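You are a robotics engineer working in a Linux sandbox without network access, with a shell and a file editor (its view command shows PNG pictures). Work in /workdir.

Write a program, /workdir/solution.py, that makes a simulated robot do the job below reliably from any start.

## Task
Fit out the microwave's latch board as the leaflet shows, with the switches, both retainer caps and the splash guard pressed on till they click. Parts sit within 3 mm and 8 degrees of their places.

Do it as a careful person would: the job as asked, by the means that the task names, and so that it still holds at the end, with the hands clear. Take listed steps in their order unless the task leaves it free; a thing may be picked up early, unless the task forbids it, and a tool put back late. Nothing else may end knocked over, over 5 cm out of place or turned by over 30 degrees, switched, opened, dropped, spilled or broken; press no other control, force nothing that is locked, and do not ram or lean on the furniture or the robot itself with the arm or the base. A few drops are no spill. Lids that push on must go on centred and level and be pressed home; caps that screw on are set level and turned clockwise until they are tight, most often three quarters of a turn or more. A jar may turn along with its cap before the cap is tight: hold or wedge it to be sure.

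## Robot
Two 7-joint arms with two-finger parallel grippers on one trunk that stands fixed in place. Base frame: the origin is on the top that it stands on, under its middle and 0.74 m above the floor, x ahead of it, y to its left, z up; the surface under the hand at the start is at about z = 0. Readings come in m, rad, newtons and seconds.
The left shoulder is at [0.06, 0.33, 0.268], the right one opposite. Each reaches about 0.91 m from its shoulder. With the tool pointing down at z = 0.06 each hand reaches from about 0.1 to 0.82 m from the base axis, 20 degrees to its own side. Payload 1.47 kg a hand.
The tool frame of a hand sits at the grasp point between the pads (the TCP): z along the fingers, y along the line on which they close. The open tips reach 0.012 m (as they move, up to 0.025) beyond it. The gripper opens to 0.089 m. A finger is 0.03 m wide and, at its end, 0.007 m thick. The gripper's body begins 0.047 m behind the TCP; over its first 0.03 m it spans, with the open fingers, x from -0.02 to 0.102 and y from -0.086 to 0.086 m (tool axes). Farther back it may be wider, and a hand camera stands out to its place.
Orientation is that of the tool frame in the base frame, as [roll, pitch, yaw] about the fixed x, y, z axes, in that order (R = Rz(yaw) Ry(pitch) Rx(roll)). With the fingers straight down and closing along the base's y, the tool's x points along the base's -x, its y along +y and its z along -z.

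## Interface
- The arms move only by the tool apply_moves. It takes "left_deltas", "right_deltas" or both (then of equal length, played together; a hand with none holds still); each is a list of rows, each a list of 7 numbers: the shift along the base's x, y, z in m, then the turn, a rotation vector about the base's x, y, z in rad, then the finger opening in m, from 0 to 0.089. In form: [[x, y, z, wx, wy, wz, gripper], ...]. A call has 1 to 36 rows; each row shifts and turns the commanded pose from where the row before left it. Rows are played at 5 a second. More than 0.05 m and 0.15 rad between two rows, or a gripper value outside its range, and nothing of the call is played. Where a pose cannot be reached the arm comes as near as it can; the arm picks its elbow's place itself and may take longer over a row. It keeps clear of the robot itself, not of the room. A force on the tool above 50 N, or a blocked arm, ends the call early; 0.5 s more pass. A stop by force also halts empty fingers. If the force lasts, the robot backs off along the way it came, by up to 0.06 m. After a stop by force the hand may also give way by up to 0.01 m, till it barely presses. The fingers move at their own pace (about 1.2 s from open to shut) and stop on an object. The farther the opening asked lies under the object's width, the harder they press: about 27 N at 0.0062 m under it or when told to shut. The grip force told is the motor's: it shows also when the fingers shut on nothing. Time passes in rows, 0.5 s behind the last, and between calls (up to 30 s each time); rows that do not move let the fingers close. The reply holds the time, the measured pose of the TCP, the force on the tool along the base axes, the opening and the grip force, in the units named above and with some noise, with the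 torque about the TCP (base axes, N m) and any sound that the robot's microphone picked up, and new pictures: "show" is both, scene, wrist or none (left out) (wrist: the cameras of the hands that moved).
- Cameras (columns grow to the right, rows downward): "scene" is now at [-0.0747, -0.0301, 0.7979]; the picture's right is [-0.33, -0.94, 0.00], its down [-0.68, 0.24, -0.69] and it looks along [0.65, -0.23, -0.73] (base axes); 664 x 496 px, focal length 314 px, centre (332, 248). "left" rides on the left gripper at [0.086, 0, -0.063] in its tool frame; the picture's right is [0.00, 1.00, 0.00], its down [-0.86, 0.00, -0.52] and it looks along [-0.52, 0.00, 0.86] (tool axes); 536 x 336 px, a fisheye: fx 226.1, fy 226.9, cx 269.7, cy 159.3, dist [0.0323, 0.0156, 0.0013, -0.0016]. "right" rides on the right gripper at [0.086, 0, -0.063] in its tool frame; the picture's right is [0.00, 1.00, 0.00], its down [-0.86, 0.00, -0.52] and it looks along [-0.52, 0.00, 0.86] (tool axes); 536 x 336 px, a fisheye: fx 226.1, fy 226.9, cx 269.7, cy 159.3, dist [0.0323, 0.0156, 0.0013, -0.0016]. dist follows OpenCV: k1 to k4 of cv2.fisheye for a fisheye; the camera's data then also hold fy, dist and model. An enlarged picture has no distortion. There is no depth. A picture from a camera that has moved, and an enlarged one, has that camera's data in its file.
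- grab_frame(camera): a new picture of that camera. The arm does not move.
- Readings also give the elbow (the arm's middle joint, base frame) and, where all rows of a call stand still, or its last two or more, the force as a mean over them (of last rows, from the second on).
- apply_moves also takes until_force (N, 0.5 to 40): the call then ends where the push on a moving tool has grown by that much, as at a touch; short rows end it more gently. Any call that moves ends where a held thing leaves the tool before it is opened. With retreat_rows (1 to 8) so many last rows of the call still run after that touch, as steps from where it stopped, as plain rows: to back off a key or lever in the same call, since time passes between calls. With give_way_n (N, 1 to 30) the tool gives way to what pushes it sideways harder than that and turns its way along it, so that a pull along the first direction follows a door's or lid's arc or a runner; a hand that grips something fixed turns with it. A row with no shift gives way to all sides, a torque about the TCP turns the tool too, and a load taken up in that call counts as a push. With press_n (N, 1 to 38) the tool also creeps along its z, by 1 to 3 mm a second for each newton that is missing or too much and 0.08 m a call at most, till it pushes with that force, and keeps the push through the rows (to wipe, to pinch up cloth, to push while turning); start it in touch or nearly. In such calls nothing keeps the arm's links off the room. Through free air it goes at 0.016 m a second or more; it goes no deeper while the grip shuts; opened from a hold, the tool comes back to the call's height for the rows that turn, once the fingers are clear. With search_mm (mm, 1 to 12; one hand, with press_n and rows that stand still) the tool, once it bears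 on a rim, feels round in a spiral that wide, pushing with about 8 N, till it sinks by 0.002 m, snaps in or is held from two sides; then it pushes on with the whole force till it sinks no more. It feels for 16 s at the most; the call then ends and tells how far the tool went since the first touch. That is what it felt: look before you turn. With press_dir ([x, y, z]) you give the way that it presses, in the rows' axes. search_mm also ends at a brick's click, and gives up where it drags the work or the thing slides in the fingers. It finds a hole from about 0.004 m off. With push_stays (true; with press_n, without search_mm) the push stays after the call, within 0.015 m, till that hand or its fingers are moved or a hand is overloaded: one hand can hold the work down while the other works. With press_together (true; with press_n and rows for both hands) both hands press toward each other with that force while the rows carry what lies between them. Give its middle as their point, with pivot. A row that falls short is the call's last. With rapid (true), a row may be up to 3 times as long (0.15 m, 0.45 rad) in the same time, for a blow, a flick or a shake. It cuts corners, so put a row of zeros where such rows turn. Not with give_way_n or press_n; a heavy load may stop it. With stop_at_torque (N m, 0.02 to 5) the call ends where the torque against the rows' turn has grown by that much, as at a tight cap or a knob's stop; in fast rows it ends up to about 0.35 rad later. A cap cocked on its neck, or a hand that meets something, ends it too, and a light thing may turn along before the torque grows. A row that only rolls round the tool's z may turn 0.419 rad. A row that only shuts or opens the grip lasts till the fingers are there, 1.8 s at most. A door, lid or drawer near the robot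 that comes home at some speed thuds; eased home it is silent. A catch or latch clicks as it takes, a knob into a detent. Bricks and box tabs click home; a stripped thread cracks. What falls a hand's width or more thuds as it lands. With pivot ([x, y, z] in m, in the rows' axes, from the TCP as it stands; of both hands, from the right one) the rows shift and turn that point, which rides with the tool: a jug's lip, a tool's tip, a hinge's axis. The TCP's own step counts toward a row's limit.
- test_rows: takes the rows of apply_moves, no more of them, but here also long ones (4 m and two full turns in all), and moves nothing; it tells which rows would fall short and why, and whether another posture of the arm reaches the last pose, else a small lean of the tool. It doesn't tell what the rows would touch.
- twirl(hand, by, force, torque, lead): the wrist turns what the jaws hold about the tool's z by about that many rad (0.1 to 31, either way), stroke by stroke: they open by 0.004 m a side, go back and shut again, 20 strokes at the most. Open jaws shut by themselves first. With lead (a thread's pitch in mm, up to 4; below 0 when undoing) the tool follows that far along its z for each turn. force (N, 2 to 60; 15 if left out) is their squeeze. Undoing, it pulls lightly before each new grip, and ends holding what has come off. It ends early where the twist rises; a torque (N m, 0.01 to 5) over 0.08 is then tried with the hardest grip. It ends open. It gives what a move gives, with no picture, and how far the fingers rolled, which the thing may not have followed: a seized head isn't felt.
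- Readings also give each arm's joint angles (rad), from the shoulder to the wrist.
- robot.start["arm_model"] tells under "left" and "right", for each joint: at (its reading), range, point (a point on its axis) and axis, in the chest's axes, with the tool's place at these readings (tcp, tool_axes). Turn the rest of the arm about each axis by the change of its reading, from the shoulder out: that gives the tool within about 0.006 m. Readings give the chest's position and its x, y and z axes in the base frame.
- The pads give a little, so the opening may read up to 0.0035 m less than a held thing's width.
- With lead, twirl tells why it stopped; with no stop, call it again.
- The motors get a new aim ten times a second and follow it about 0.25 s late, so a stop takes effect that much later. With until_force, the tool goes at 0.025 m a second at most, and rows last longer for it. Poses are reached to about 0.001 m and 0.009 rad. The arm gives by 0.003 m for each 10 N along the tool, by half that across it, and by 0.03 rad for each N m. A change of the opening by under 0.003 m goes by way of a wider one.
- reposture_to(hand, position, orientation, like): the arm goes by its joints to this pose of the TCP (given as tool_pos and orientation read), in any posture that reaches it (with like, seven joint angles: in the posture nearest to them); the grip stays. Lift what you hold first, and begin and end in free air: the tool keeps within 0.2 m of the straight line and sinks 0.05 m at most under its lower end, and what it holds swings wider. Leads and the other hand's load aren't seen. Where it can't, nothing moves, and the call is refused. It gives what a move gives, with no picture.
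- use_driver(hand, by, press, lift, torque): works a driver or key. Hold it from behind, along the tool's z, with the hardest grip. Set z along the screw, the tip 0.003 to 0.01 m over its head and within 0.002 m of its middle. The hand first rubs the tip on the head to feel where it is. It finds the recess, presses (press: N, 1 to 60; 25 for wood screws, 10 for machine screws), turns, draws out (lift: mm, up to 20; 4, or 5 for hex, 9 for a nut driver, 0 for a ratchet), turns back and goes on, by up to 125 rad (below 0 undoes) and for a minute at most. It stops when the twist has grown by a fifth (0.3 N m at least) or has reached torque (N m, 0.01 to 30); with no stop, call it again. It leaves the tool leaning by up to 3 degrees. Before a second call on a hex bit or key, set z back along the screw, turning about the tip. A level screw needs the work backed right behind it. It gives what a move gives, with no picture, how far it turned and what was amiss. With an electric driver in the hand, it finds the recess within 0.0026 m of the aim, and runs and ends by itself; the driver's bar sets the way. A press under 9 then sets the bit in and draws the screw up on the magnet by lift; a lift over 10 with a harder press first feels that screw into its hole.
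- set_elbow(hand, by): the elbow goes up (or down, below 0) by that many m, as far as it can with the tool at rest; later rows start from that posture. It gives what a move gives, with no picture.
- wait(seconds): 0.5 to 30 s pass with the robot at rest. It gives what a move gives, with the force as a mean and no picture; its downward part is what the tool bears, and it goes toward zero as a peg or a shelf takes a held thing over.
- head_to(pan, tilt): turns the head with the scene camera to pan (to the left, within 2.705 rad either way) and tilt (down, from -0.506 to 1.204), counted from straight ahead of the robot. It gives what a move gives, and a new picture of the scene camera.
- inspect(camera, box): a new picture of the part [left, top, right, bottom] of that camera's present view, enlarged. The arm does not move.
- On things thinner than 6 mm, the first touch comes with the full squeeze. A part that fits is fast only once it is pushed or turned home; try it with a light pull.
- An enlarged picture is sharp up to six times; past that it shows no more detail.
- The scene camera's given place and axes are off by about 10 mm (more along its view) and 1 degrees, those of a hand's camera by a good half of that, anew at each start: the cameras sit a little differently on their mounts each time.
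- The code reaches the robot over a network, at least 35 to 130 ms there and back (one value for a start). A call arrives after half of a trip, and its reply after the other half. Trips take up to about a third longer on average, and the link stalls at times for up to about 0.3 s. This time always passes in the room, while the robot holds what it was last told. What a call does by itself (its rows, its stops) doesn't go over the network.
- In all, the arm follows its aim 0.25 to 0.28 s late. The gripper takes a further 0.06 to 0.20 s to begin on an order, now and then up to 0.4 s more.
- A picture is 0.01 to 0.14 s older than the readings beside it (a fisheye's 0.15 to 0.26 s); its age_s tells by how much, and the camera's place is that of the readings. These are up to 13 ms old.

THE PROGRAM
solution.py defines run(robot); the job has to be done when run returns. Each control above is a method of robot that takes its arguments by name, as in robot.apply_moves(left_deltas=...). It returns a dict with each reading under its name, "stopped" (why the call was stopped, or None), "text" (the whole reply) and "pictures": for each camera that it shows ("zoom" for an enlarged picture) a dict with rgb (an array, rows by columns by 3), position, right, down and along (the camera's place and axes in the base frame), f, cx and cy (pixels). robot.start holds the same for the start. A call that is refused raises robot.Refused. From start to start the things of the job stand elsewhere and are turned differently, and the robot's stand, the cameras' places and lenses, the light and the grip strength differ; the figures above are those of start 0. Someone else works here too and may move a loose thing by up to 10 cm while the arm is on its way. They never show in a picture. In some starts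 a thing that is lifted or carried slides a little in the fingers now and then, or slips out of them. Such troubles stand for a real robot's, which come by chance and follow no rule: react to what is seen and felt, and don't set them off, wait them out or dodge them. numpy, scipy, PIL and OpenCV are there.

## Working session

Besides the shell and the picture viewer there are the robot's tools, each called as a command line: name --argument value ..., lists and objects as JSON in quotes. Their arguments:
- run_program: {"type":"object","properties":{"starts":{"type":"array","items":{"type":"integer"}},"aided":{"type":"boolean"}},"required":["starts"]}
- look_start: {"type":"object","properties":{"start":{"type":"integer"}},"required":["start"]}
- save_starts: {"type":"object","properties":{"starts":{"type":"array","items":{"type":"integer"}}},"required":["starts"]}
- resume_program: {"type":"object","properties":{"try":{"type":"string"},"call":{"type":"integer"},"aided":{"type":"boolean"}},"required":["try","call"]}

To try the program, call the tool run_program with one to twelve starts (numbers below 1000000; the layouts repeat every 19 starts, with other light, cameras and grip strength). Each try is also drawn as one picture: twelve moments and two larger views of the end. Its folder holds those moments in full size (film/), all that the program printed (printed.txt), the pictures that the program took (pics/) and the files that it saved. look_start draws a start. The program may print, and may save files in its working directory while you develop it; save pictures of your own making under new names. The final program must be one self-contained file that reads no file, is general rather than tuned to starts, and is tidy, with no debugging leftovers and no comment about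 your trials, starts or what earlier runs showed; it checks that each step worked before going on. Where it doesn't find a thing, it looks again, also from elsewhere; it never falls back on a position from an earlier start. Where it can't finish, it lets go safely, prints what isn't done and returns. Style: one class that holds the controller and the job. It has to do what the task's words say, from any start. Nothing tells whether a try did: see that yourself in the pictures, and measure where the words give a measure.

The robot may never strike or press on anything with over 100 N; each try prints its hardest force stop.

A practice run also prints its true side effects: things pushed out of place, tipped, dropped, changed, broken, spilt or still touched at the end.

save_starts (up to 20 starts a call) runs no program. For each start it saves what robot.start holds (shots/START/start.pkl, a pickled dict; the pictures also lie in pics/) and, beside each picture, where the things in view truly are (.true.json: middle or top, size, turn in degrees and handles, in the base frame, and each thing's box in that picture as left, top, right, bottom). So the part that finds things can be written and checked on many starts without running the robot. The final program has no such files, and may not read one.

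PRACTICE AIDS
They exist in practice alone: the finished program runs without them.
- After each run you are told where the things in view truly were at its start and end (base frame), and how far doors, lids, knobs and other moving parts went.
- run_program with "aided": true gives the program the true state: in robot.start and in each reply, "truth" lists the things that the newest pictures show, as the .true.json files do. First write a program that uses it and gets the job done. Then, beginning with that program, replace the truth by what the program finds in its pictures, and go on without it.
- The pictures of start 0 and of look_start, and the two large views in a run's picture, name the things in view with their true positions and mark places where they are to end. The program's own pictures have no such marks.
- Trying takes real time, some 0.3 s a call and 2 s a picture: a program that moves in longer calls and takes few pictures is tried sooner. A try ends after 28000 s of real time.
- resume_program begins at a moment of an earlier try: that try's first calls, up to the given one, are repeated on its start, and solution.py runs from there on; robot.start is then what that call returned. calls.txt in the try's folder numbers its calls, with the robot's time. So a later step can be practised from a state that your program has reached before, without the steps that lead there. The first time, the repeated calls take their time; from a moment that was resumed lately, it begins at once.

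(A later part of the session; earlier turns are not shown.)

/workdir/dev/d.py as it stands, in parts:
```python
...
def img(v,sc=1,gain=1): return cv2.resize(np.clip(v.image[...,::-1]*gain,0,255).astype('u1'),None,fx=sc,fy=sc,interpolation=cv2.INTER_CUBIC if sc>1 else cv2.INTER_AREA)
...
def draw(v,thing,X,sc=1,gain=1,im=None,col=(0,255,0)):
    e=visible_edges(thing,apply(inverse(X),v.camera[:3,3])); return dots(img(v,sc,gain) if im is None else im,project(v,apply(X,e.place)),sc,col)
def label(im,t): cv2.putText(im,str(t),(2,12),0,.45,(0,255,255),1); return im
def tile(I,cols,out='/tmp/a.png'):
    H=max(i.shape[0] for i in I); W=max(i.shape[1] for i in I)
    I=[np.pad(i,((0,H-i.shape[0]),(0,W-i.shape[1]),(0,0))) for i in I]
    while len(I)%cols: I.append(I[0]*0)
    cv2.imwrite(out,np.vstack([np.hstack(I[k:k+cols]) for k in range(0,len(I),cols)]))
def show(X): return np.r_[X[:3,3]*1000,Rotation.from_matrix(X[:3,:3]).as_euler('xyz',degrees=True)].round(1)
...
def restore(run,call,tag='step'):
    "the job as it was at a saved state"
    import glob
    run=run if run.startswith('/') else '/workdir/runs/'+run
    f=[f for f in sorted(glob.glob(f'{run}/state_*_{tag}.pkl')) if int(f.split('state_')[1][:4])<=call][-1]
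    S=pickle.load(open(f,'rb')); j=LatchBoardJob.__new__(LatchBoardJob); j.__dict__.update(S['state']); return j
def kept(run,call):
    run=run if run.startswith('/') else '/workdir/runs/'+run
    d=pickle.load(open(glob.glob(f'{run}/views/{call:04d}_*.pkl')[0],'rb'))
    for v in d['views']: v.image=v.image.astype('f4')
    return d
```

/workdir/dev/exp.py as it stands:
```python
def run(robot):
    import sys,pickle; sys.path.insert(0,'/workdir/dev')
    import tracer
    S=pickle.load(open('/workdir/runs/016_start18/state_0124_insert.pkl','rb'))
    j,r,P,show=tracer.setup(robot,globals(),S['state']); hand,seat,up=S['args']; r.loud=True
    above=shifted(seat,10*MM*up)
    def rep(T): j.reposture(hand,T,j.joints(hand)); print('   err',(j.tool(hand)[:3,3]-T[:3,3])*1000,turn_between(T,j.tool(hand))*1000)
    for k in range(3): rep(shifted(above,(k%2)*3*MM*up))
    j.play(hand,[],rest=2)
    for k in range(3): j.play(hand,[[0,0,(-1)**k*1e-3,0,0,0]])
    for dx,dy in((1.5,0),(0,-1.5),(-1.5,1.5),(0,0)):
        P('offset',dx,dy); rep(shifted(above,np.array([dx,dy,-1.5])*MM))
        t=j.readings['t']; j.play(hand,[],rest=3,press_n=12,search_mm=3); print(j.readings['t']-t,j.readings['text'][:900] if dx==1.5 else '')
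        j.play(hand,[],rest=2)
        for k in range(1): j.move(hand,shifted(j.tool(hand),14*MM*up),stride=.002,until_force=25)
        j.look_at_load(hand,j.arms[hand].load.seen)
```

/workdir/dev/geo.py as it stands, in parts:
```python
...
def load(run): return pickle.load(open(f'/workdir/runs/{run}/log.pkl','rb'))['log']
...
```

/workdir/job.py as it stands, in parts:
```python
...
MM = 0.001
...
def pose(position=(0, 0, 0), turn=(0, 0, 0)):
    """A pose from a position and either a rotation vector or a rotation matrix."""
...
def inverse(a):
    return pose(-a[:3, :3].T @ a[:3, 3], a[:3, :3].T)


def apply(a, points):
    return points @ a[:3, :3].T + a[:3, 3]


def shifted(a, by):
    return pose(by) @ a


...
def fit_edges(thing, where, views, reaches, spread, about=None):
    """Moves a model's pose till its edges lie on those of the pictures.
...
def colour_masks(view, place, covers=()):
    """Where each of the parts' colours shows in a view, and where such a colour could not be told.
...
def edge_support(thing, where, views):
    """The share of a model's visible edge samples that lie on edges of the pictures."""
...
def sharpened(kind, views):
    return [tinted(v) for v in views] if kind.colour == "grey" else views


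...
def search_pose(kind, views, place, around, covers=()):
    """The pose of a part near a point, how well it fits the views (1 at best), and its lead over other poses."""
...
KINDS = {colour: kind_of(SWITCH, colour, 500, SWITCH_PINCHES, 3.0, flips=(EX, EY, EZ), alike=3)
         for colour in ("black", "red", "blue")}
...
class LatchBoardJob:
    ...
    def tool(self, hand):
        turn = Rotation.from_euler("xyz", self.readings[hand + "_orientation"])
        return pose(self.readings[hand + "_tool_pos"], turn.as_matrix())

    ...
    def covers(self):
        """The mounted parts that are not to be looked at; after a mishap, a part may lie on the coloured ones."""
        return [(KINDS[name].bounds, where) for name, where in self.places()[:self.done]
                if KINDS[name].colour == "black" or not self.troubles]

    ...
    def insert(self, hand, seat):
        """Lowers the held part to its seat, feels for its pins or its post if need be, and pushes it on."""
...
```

```bash
cd /workdir && grep -n "" runs/019_start8/trace.txt | sed -n 30,75p | cut -c1-230; cat runs/019_start8/calls.txt | sed -n 198,215p | cut -c1-260
```

```text
30:[139  368s] mplan blue NONE 0.0s
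31:[148  385s]   search cap 3 [ 99.   24.9 -18.    0.    0.  -26.8] merit 0.82 lead 0.09
32:[148  385s] mplan blue NONE 0.0s
33:[157  404s]   search cap 3 [206.6  98.  -30.    0.    0.  -21.3] merit 0.82 lead 0.07
34:[157  404s] mplan blue NONE 0.0s
35:[157  409s] tplan blue NONE 4.6s
36:[157  412s] tplan guard left w=27.2 open=37.2 pick [210.5 -20.8   1.4] lean 0 put [101.  260.5   1.4] lean 0 2.8s
37:      #166 apply l n=23 d=[  0.1  -0.5 -66.2] g=19.2 {'until_force': 2} -> p=[454.2 301.3  32.3] F=[ 0.7 -0.6  0.3] w=26.9/20.0  t hand): the force on the tool changed by as much as was a
38:[172  456s] survey grey[104,263]/4745 green[-56,309]/1064 yellow[165,-111]/525 blue[176,35]/429 black[210,99]/221 black[101,25]/209 black?[17,268]/185 black?[159,247]/68
39:[182  479s]   search blue 3 [170.1  34.1 -30.   -0.   -0.  174.9] merit 0.87 lead 0.07
40:[182  479s] mplan blue NONE 0.0s
41:[191  499s]   search cap 3 [ 99.1  25.1 -18.   -0.   -0.  145.7] merit 0.84 lead 0.09
42:[191  499s] mplan blue NONE 0.0s
43:[200  518s]   search cap 3 [206.4  97.8 -30.   -0.   -0.  134.6] merit 0.82 lead 0.07
44:[200  519s] mplan blue NONE 0.0s
45:[200  519s] tplan blue left w=36.8 open=46.8 pick [176.7  29.1  -3.2] lean 0 put [105.7 114.8   8.8] lean 0 0.6s
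46:      #205 apply l n=6 d=[ -0.5  -0.4 -17.3] g=46.8 {'until_force': 3} -> p=[527.9  68.5  32.9] F=[0.6 0.1 1. ] w=46.8/0.1   hand): the force on the tool changed by as much as was as
47:      #206 apply l n=3 d=[ 0.7  0.7 -6.1] g=46.8 {'until_force': 3} -> p=[528.   68.8  32.7] F=[ 0.2  0.2 -0.2] w=46.8/0.0   hand): the force on the tool changed by as much as was as
48:Trouble after 2 of 8 steps: something is in the fingers' way
49:[211  543s] survey grey[104,263]/4726 green[-56,309]/1066 yellow[165,-111]/525 blue[176,35]/430 black[210,99]/220 black[101,25]/209 black?[17,269]/182 black?[159,247]/68
50:[221  565s]   search blue 3 [170.1  34.  -30.   -0.   -0.  174.9] merit 0.87 lead 0.07
51:[221  565s] mplan blue NONE 0.0s
52:[230  583s]   search cap 3 [ 98.7  25.  -18.    0.   -0.  109.7] merit 0.83 lead 0.08
53:[230  583s] mplan blue NONE 0.0s
54:[239  603s]   search cap 3 [206.2  97.8 -30.   -0.    0.  -68.3] merit 0.81 lead 0.07
55:[239  603s] mplan blue NONE 0.0s
56:[239  603s] tplan blue left w=36.8 open=46.8 pick [176.7  29.   -3.2] lean 0 put [105.7 114.8   8.8] lean 0 0.6s
57:      #248 apply l n=19 d=[  0.7  -0.6 -54.1] g=28.7 {'until_force': 2} -> p=[459.2 154.5  39.7] F=[-0.7  0.6  0.3] w=36.6/20.7  t hand): the force on the tool changed by as much as was a
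58:[254  638s] survey grey[105,263]/4752 green[-56,309]/1062 blue[105,123]/599 yellow[165,-111]/526 black[210,99]/220 black[101,25]/214 black?[17,269]/183 black?[159,247]/69
59:[264  659s]   search blue 3 [102.6 121.2 -18.   -0.   -0.  157.1] merit 0.87 lead 0.08
60:[264  659s] mplan blue left w=17.9 open=28.0 pick [100.9 119.8   9.3] lean 0 put [-14.1  64.   27.2] lean 0 0.1s
61:[274  690s]   load blue w 18.0 held [-3.1 -1.  25.1] seen-held [0.  0.  0.7 0.4 0.  0.1] support 0.80
62:[275  692s] insert seat [337.8 105.4  54.5 180.    0.4  89.9]
63:      #276 apply l n=17 d=[  0.1   0.3 -32.1] g=10.0 {'until_force': 3} -> p=[337.7 105.7  55.4] F=[ 2.2  0.1 -2.1] w=18.0/16.1 snap t hand): the force on the tool changed by as much as was a
64:[286  717s] in place blue 2 [ 0.   0.3  0.9  0.7 -0.1 -0.2] support 0.78 clicks 1
65:[286  717s] ===== yellow
66:[289  723s] survey grey[104,263]/4725 green[-56,309]/1067 yellow[165,-111]/525 black[210,99]/217 black[101,25]/209 black?[17,268]/179 black?[159,247]/67
67:[298  745s]   search yellow 3 [ 142.  -114.1  -18.     0.    -0.   116.7] merit 0.85 lead 0.28
68:[298  746s] mplan yellow left w=14.1 open=24.1 pick [ 142.  -114.1    9.3] lean 0 put [ 14.  -40.   27.2] lean 0 0.2s
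69:[308  781s]   load yellow w 13.0 held [ 0.6  0.  27. ] seen-held [-0.   0.1  1.3  0.1  0.  -0.5] support 0.67
70:[309  783s] insert seat [365.9  -0.4  55.8 180.    0.1  90.5]
71:      #310 apply l n=16 d=[  0.4  -0.3 -31.6] g=6.1 {'until_force': 3} -> p=[365.9  -0.9  72.1] F=[ 0.1  0.6 -0.3] w=13.0/21.4   hand): the force on the tool changed by as much as was as
72:      #311 apply l n=3 d=[0. 0. 0.] g=6.1 {'press_n': 8, 'search_mm': 3} -> p=[365.6  -0.6  56.6] F=[-0.4  0.2  0.9] w=13.0/21.5   hand): it sank and bears again, or is held from two sides
73:[321  810s] in place yellow 2 [-0.2 -0.3  0.4 -0.4 -0.7  0.5] support 0.73 clicks 0
74:[321  810s] ===== green
75:[324  816s] survey grey[104,262]/4760 green[-56,309]/1060 black[210,99]/226 black[101,25]/216 black?[17,268]/181 black?[159,247]/68
198 337.3 s reposture_to
199 338.4 s wait
200 338.4 s inspect
201 342.2 s apply_moves
202 345.9 s reposture_to
203 349.8 s apply_moves
204 350.6 s reposture_to
205 352.4 s apply_moves
206 353.4 s apply_moves
207 354.2 s apply_moves
208 355.4 s apply_moves
209 357.4 s reposture_to
210 357.5 s inspect
211 357.6 s inspect
212 359.9 s apply_moves
213 362.2 s reposture_to
214 363.2 s wait
215 363.3 s inspect
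```

```bash
cd /workdir && cat > /tmp/g.py <<'E'
import sys; sys.path.insert(0,'/workdir/dev')
from d import *
d=kept('019_start17',392); p=d['part']; k=KINDS['guard']
I=[]
for v in d['views']:
    I.append(img(v,1,1.3)); 
tile(I,3)
print([v.image.shape for v in d['views']])
for f in k.flips:
    w=p.where@f
    V=sharpened(k,d['views'])
    w=fit_edges(k.model,w,V,np.array([1.2,.7,.4])*MM,[3*MM]*3+[.2]*3,w@k.middle)
    print(show(w),[round(edge_support(k.model,w,[v]),2) for v in V])
E
python /tmp/g.py
```

```text
[(536, 536, 3), (536, 536, 3), (536, 536, 3), (536, 536, 3), (536, 536, 3), (536, 536, 3)]
[608.1 -54.   -0.2  -0.1   0.9  -8.2] [np.float64(0.63), np.float64(0.63), np.float64(0.59), np.float64(0.56), np.float64(0.52), np.float64(0.57)]
[608.6 -54.   -0.3   0.    1.4 171.7] [np.float64(0.7), np.float64(0.64), np.float64(0.55), np.float64(0.49), np.float64(0.5), np.float64(0.6)]
```

View /tmp/a.png

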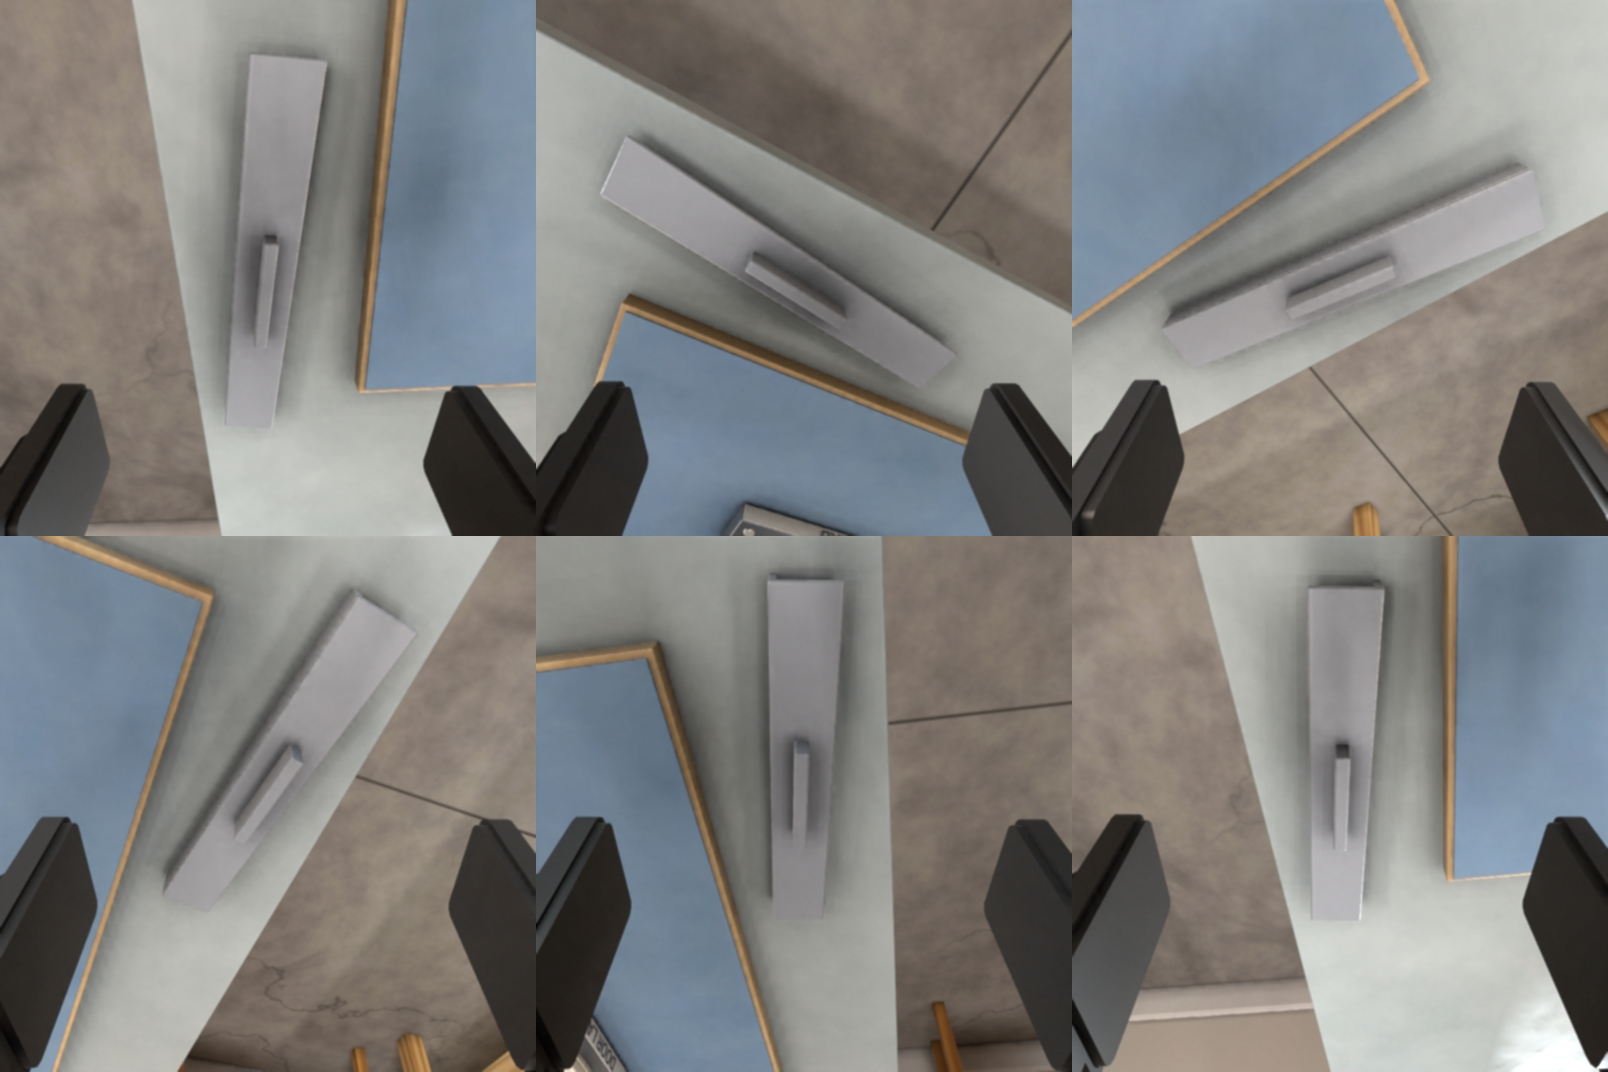

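```bash
cd /workdir && grep -h "search guard" runs/01[89]_*/trace.txt | sed 's/  */ /g' | cut -c1-120; cat > /tmp/g.py <<'E'
import sys; sys.path.insert(0,'/workdir/dev')
from d import *
d=kept('019_start11',324); p=d['part']; k=KINDS['guard']
j=restore('019_start11',324)
I=[];J=[]
for v in d['views'][:4]:
    I.append(img(v,.75,1.3)); 
    m,u=colour_masks(v,j,[])['grey']
    im=img(v,1,.7); im[m]=(0,255,0); im[u]=im[u]*.5+np.array([0,0,100]); J.append(cv2.resize(im,None,fx=.75,fy=.75))
tile(I+J,4)
E
python /tmp/g.py
```

```text
[196 528s] search guard 3 [179.5 -40.4 -36.5 -0.3 8.4 -0.9] merit 0.49 lead 0.03
[205 560s] search guard 6 [176.5 -40.4 -9.8 180. -49.8 -0.9] merit 0.75 lead 0.07
[351 952s] search guard 3 [176.5 -40.3 -9.8 179.9 -49.7 -0.8] merit 0.71 lead 0.21
[378 1082s] search guard 3 [ 104.4 86.7 2.3 -179.8 -49.9 -175.3] merit 0.74 lead 0.13
[404 1150s] search guard 3 [ 37.4 168.2 -18.2 -0. -0. 66.7] merit 0.78 lead 0.10
[230 609s] search guard 3 [113.3 0.1 -18.2 0. 0. 0.1] merit 0.81 lead 0.03
[342 887s] search guard 3 [113.3 -0.1 -18.2 0. 0. 0.1] merit 0.80 lead 0.06
[402 1042s] search guard 3 [113.5 0. -18.2 0. 0. 0.1] merit 0.81 lead 0.05
[281 749s] search guard 3 [113.5 0. -18.2 -0. 0. -0. ] merit 0.84 lead 0.09
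[315 831s] search guard 3 [ -8.3 -0.3 0.3 165.4 -1.9 -171.7] merit 0.34 lead 0.02
[324 860s] search guard 6 [ -12.2 -0.5 4.4 -165.5 -6.8 3.9] merit 0.42 lead 0.01
[339 900s] search guard 3 [-22.2 0.4 -6.3 -96.4 -74.7 -78.3] merit 0.19 lead 0.04
[354 941s] search guard 3 [ -0.5 5.9 -15.8 -32.9 61. 157.8] merit 0.14 lead 0.02
[384 1010s] search guard 3 [-33.6 1.8 22.6 -93. 72.9 -96.3] merit 0.45 lead 0.07
[393 1040s] search guard 6 [-13.5 2.2 -9.4 6.8 0.8 3. ] merit 0.45 lead 0.04
[414 1087s] search guard 3 [ -10.5 -0. 0. -164.1 -0.9 5.9] merit 0.30 lead 0.02
[429 1115s] search guard 3 [ -9.7 0.5 -3.6 -162.8 0.7 7.1] merit 0.17 lead 0.02
[444 1144s] search guard 3 [ -11.8 -0.2 0.6 -164. 2.1 7.4] merit 0.30 lead 0.03
[453 1166s] search guard 6 [ -10.7 0.4 0.2 163.8 1.1 -174.2] merit 0.28 lead 0.02
[495 1244s] search guard 3 [ -3. 4. -11.9 -27.8 57.3 159.5] merit 0.26 lead 0.06
[507 1270s] search guard 3 [ -13.2 0.6 -0.3 166.2 -9.2 -173. ] merit 0.36 lead 0.02
[516 1292s] search guard 6 [ -13.4 -1.5 18.1 31. 66.6 -155. ] merit 0.38 lead 0.01
[531 1327s] search guard 3 [ -10.6 -0.3 0.2 165.6 -4.6 -170.5] merit 0.32 lead 0.02
[540 1347s] search guard 6 [ -13.6 0.2 3.4 -164.4 -2.4 3.6] merit 0.39 lead 0.01
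[573 1414s] search guard 3 [ -6.2 1.9 -6.8 159.3 -0.4 -170. ] merit -0.00 lead 0.00
[594 1458s] search guard 3 [-17.8 0. -0.2 -0. 0. -0.5] merit 0.71 lead 0.03
[381 1002s] search guard 3 [190.9 84.5 -25.1 -0.2 57.2 21.3] merit 0.80 lead 0.26
[408 1073s] search guard 3 [101.9 86.7 -18.2 -0. -0. 165.1] merit 0.79 lead 0.06
[ 50 162s] search guard 3 [113.2 0.5 -18.2 -0. -0. 0. ] merit 0.79 lead 0.05
[186 520s] search guard 3 [113.4 0.6 -18.2 -0. -0. 0.1] merit 0.80 lead 0.06
[360 1001s] search guard 3 [113.3 0.4 -18.2 -0. -0. 0.1] merit 0.80 lead 0.06
[127 342s] search guard 3 [151.5 132.8 -18.2 0. 0. 0.6] merit 0.79 lead 0.10
[170 446s] search guard 3 [151.3 133. -18.2 0. 0. 0.6] merit 0.77 lead 0.09
[380 999s] search guard 3 [151.5 133. -18.2 0. 0. 0.5] merit 0.79 lead 0.11
[289 758s] search guard 3 [193.3 182.6 -30.1 0. -0. 25.5] merit 0.76 lead 0.05
[152 406s] search guard 3 [175.6 43. -30.2 -0. -0. 163.4] merit 0.78 lead 0.07
[343 932s] search guard 3 [175.4 43. -30.2 -0. -0. 163.3] merit 0.79 lead 0.08
[378 1021s] search guard 3 [175.4 43.2 -30.2 -0. -0. 163.3] merit 0.79 lead 0.08
[383 989s] search guard 3 [205.8 156.8 -30.1 0. 0. 171.9] merit 0.76 lead 0.00
[392 1016s] search guard 6 [205.8 156.7 -30.1 -0. -0. -8. ] merit 0.74 lead 0.00
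[318 823s] search guard 3 [113.3 -0.3 -18.2 0. 0. -0. ] merit 0.80 lead 0.04
[121 326s] search guard 3 [210.5 -20.8 -30.2 0. 0. 3.5] merit 0.79 lead 0.07
[460 1106s] search guard 3 [100.8 260.8 -30.2 -0. 0. -94.3] merit 0.75 lead 0.04
```

View /tmp/a.png

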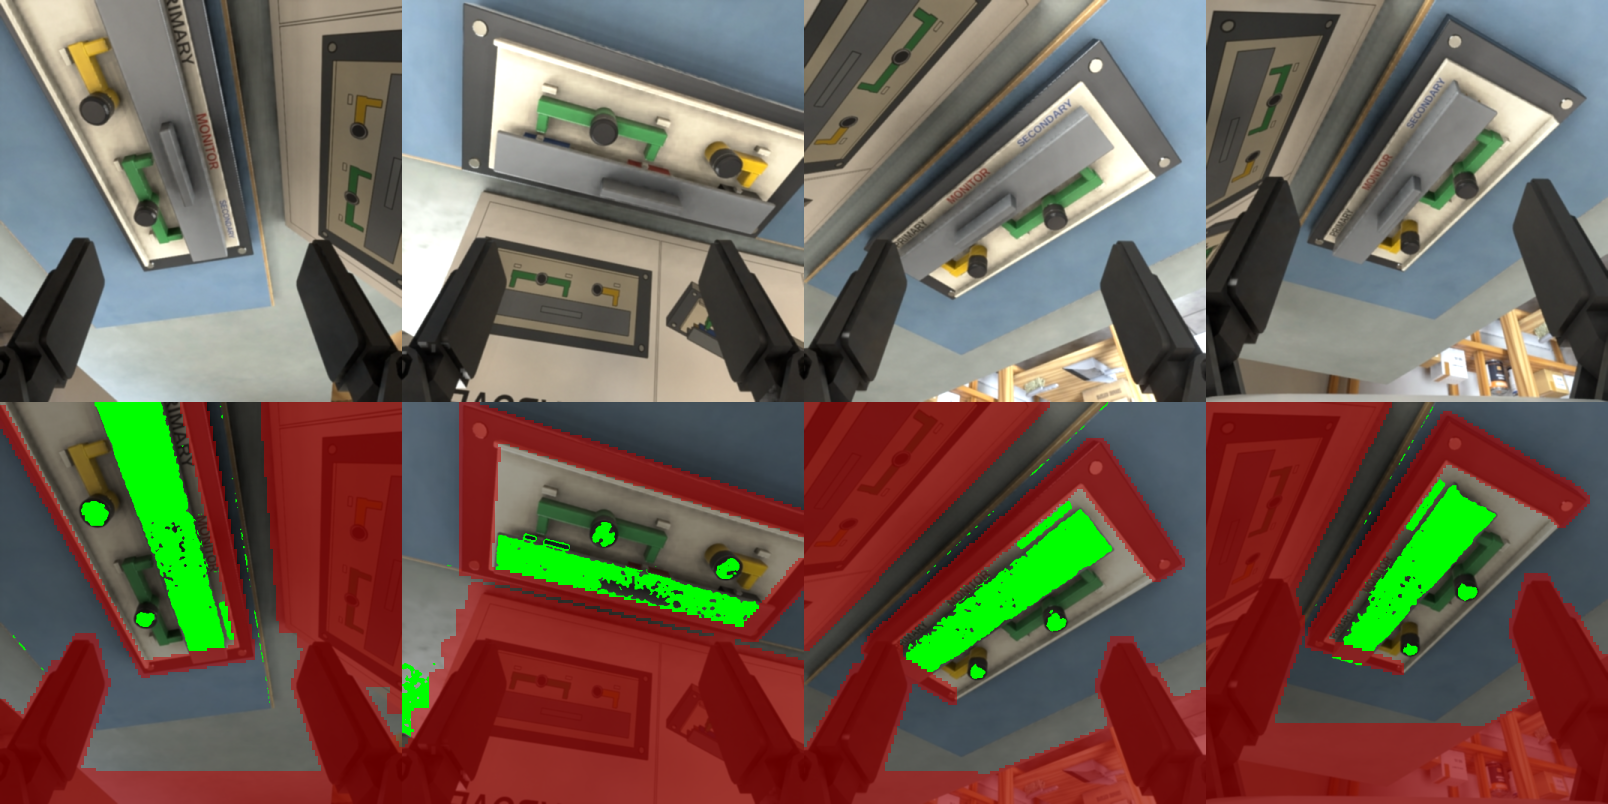

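```bash
cd /workdir && ls runs/019_start11/views | tr '\n' ' '; cat > /tmp/g.py <<'E'
import sys; sys.path.insert(0,'/workdir/dev')
from d import *
k=KINDS['guard']
j=restore('019_start11',324); j.troubles=1
for c in (324,339,354,393,414,429,453,495,516,540,573):
    try: d=kept('019_start11',c)
    except Exception as e: print(c,'none'); continue
    p=d['part']; j.board=d['board']; j.stand=d['stand']; j.table_edge=d['table_edge']
    cov=j.covers()
    out=[]
    for cv in (cov[1:],[]):
        w,m,l=search_pose(k,d['views'][:3],j,p.spot,cv)
        out.append(f"{show(inverse(j.board)@w) if w is not None else None} {m:.2f} {l:.2f}")
    print(c,(apply(inverse(j.board),p.spot)*1000).round(),*out,sep=' | ',flush=True)
E
python /tmp/g.py
```

```text
0034_survey.pkl 0043_locate.pkl 0053_load.pkl 0065_check.pkl 0068_survey.pkl 0077_locate.pkl 0087_load.pkl 0099_check.pkl 0102_survey.pkl 0111_locate.pkl 0121_load.pkl 0133_check.pkl 0136_survey.pkl 0145_locate.pkl 0155_load.pkl 0167_check.pkl 0170_survey.pkl 0179_locate.pkl 0189_load.pkl 0201_check.pkl 0204_survey.pkl 0213_locate.pkl 0223_load.pkl 0235_check.pkl 0238_survey.pkl 0247_locate.pkl 0257_load.pkl 0269_check.pkl 0272_survey.pkl 0281_locate.pkl 0291_load.pkl 0303_check.pkl 0306_survey.pkl 0324_locate.pkl 0339_locate.pkl 0354_locate.pkl 0393_locate.pkl 0405_survey.pkl 0414_locate.pkl 0429_locate.pkl 0453_locate.pkl 0486_survey.pkl 0495_locate.pkl 0516_locate.pkl 0540_locate.pkl 0573_locate.pkl 0585_survey.pkl 0594_locate.pkl 0604_load.pkl 0616_check.pkl 324 | [-25.  22.  14.] | [-17.8  -0.   -0.2  -0.    0.   -0.4] 0.70 0.06 | [-12.3   0.2  -3.8  -0.7  18.8 179.5] 0.56 0.00
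339 | [-20.  24.  14.] | [-17.8   0.1  -0.2  -0.    0.   -0.5] 0.71 0.03 | [-17.8   0.1  -0.2  -0.    0.   -0.5] 0.71 0.03
354 | [-16.  29.  14.] | [ -18.4    0.1   17.8 -180.    -9.    -0.4] 0.57 0.02 | [-17.9   0.1  -0.2  -0.    0.   -0.5] 0.71 0.07
393 | [-30.  33.  14.] | [-18.5   0.2  -0.2  -0.    0.   -0.9] 0.63 0.02 | [-17.9   0.2  -0.2  -0.    0.   -0.5] 0.68 0.02
414 | [-25.  23.  14.] | [ -19.6   -0.1   20.6 -178.5  -16.2   -0.4] 0.53 0.01 | [-17.7  -0.   -0.2  -0.    0.   -0.4] 0.69 0.02
429 | [-21.  24.  14.] | [-10.1  -0.4  -0.7   1.1  33.9 179.6] 0.55 0.05 | [-18.   -0.   -0.2  -0.    0.   -0.5] 0.71 0.03
453 | [-16.  32.  14.] | [-17.8   0.2  -0.2  -0.    0.   -0.5] 0.72 0.07 | [-17.8   0.2  -0.2  -0.    0.   -0.5] 0.72 0.07
495 | [-24.  23.  14.] | [-16.3   0.6  -0.9   2.2  -1.2   0.6] 0.58 0.04 | [-17.9   0.   -0.2  -0.    0.   -0.4] 0.69 0.05
516 | [-20.  24.  14.] | [-13.3   0.4  -3.8  -1.2  16.5 179.4] 0.58 0.02 | [-18.    0.1  -0.2  -0.    0.   -0.5] 0.71 0.03
540 | [-16.  33.  14.] | [-17.8   0.2  -0.2  -0.    0.   -0.5] 0.70 0.05 | [ -18.3   -0.1   17.7 -179.9   -8.5   -0.4] 0.51 0.00
573 | [-30.  36.  14.] | [-14.2   0.2  -2.6   0.3 -15.1  -0.7] 0.59 0.01 | [-12.4   0.1  -2.8   0.1 -19.9  -0.6] 0.59 0.04
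```

```bash
cd /workdir && cat > /tmp/g.py <<'E'
import sys; sys.path.insert(0,'/workdir/dev')
from d import *
I=[]
for f in sorted(glob.glob('runs/019_*/views/*_load.pkl')):
    d=pickle.load(open(f,'rb'))
    if d['name']!='guard': continue
    for v in d['views']: v.image=v.image.astype('f4')
    kind=KINDS['guard']; tool=d['views'][0].tool; held=d['held']
    about=tool@pose(apply(held,kind.middle[:3,3])); views=sharpened(kind,d['views'])
    spread = [0.02 * MM, 0.5 * MM, 3 * MM, 0.003, 0.05, 0.05]
    guesses = [shifted(tool @ held, slide * tool[:3, 2]) for slide in np.arange(-4, 7, 2) * MM]
    fits = [fit_edges(kind.model, g, views, np.array([1.5, 1, 0.6, 0.4]) * MM, spread, about) for g in guesses]
    print(f[5:32],' | '.join(f"{show(inverse(tool@held)@w)[[0,2,4]]} {edge_support(kind.model,w,views):.2f}" for w in fits))
    I.append(label(draw(d['views'][0],kind.model,tool@held,.75,1.3),f[5:17]))
tile(I,4)
E
python /tmp/g.py | sed 's/  */ /g'
```

```text
019_start1/views/0414_load. [-0.2 0.8 -0. ] 0.53 | [-0.2 0.2 -0. ] 0.53 | [-0.1 0.1 -0. ] 0.54 | [-0.1 -0.8 -0. ] 0.54 | [-0.1 -1. -0. ] 0.55 | [-0.1 -1.2 0. ] 0.54
019_start10/views/0412_load [-0.6 4.9 -0. ] 0.59 | [ 0.1 0.9 -0. ] 0.41 | [ 0.1 -0.1 0. ] 0.50 | [ 0.1 -1.2 0. ] 0.53 | [ 0.1 -1.6 0. ] 0.53 | [ 0.1 -1.8 0. ] 0.51
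019_start11/views/0291_load [-0.8 4.2 -0. ] 0.51 | [-0.4 1. -0. ] 0.46 | [-0.1 0.2 -0. ] 0.43 | [ 0.2 -1.9 -0. ] 0.47 | [ 0.1 -3.1 -0. ] 0.43 | [ 0. -4.8 -0. ] 0.40
019_start11/views/0604_load [-0.8 4.2 -0. ] 0.51 | [-0.4 1.8 -0. ] 0.40 | [-0.2 0.3 -0. ] 0.48 | [ 0.2 -2.1 -0. ] 0.48 | [ 0.2 -3.1 -0. ] 0.45 | [ 0.1 -4.4 -0. ] 0.38
019_start12/views/0418_load [-0.8 4.8 -0. ] 0.52 | [-0.2 1.6 0. ] 0.41 | [-0. 0.3 -0. ] 0.48 | [ 0.3 -1.1 0. ] 0.49 | [ 0.3 -1.4 0. ] 0.47 | [ 0.5 -2.6 0. ] 0.45
019_start13/views/0370_load [-0.1 3.1 -0. ] 0.34 | [0.4 0.2 0. ] 0.47 | [0.4 0.2 0. ] 0.47 | [ 0.5 -0.8 -0. ] 0.44 | [ 0.5 -0.9 0. ] 0.45 | [ 0.3 -2.6 0. ] 0.44
019_start14/views/0390_load [-0.1 2. 0. ] 0.38 | [-0.1 0. -0. ] 0.49 | [-0.2 -0.2 0. ] 0.48 | [-0.1 -1.9 0. ] 0.49 | [ 0. -2.1 0. ] 0.43 | [-0. -2.6 0. ] 0.46
019_start15/views/0300_load [0.6 1.6 0. ] 0.45 | [ 0.2 0.2 -0. ] 0.34 | [-0.2 -3.8 -0. ] 0.46 | [-0.1 -4.5 -0. ] 0.50 | [-0.1 -4.6 -0. ] 0.51 | [ 0.1 -5.8 -0. ] 0.52
019_start16/views/0388_load [-0. 0.8 -0. ] 0.49 | [-0. 0.7 -0. ] 0.49 | [ 0.1 -0.1 0. ] 0.54 | [ 0.3 -1.5 0. ] 0.48 | [ 0.4 -1.6 0. ] 0.47 | [ 0.4 -2.7 0. ] 0.44
019_start17/views/0402_load [-0.1 1. -0. ] 0.49 | [-0. 0.8 -0. ] 0.49 | [ 0. -0.2 -0. ] 0.53 | [ 0.2 -1.2 -0. ] 0.52 | [ 0.2 -1.4 -0. ] 0.52 | [ 0.2 -2.3 -0. ] 0.54
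019_start3/views/0328_load. [0. 0.1 0. ] 0.59 | [0. 0. 0.] 0.59 | [ 0. -0. 0.] 0.59 | [-0. -0.6 0. ] 0.58 | [-0. -0.6 0. ] 0.58 | [-0. -0.8 0. ] 0.57
019_start8/views/0470_load. [ 0. 0.3 -0. ] 0.57 | [ 0. 0.2 -0. ] 0.56 | [ 0. 0.2 -0. ] 0.57 | [ 0.1 -1. -0. ] 0.53 | [ 0.1 -1.3 -0. ] 0.54 | [ 0.1 -1.4 -0. ] 0.53
```

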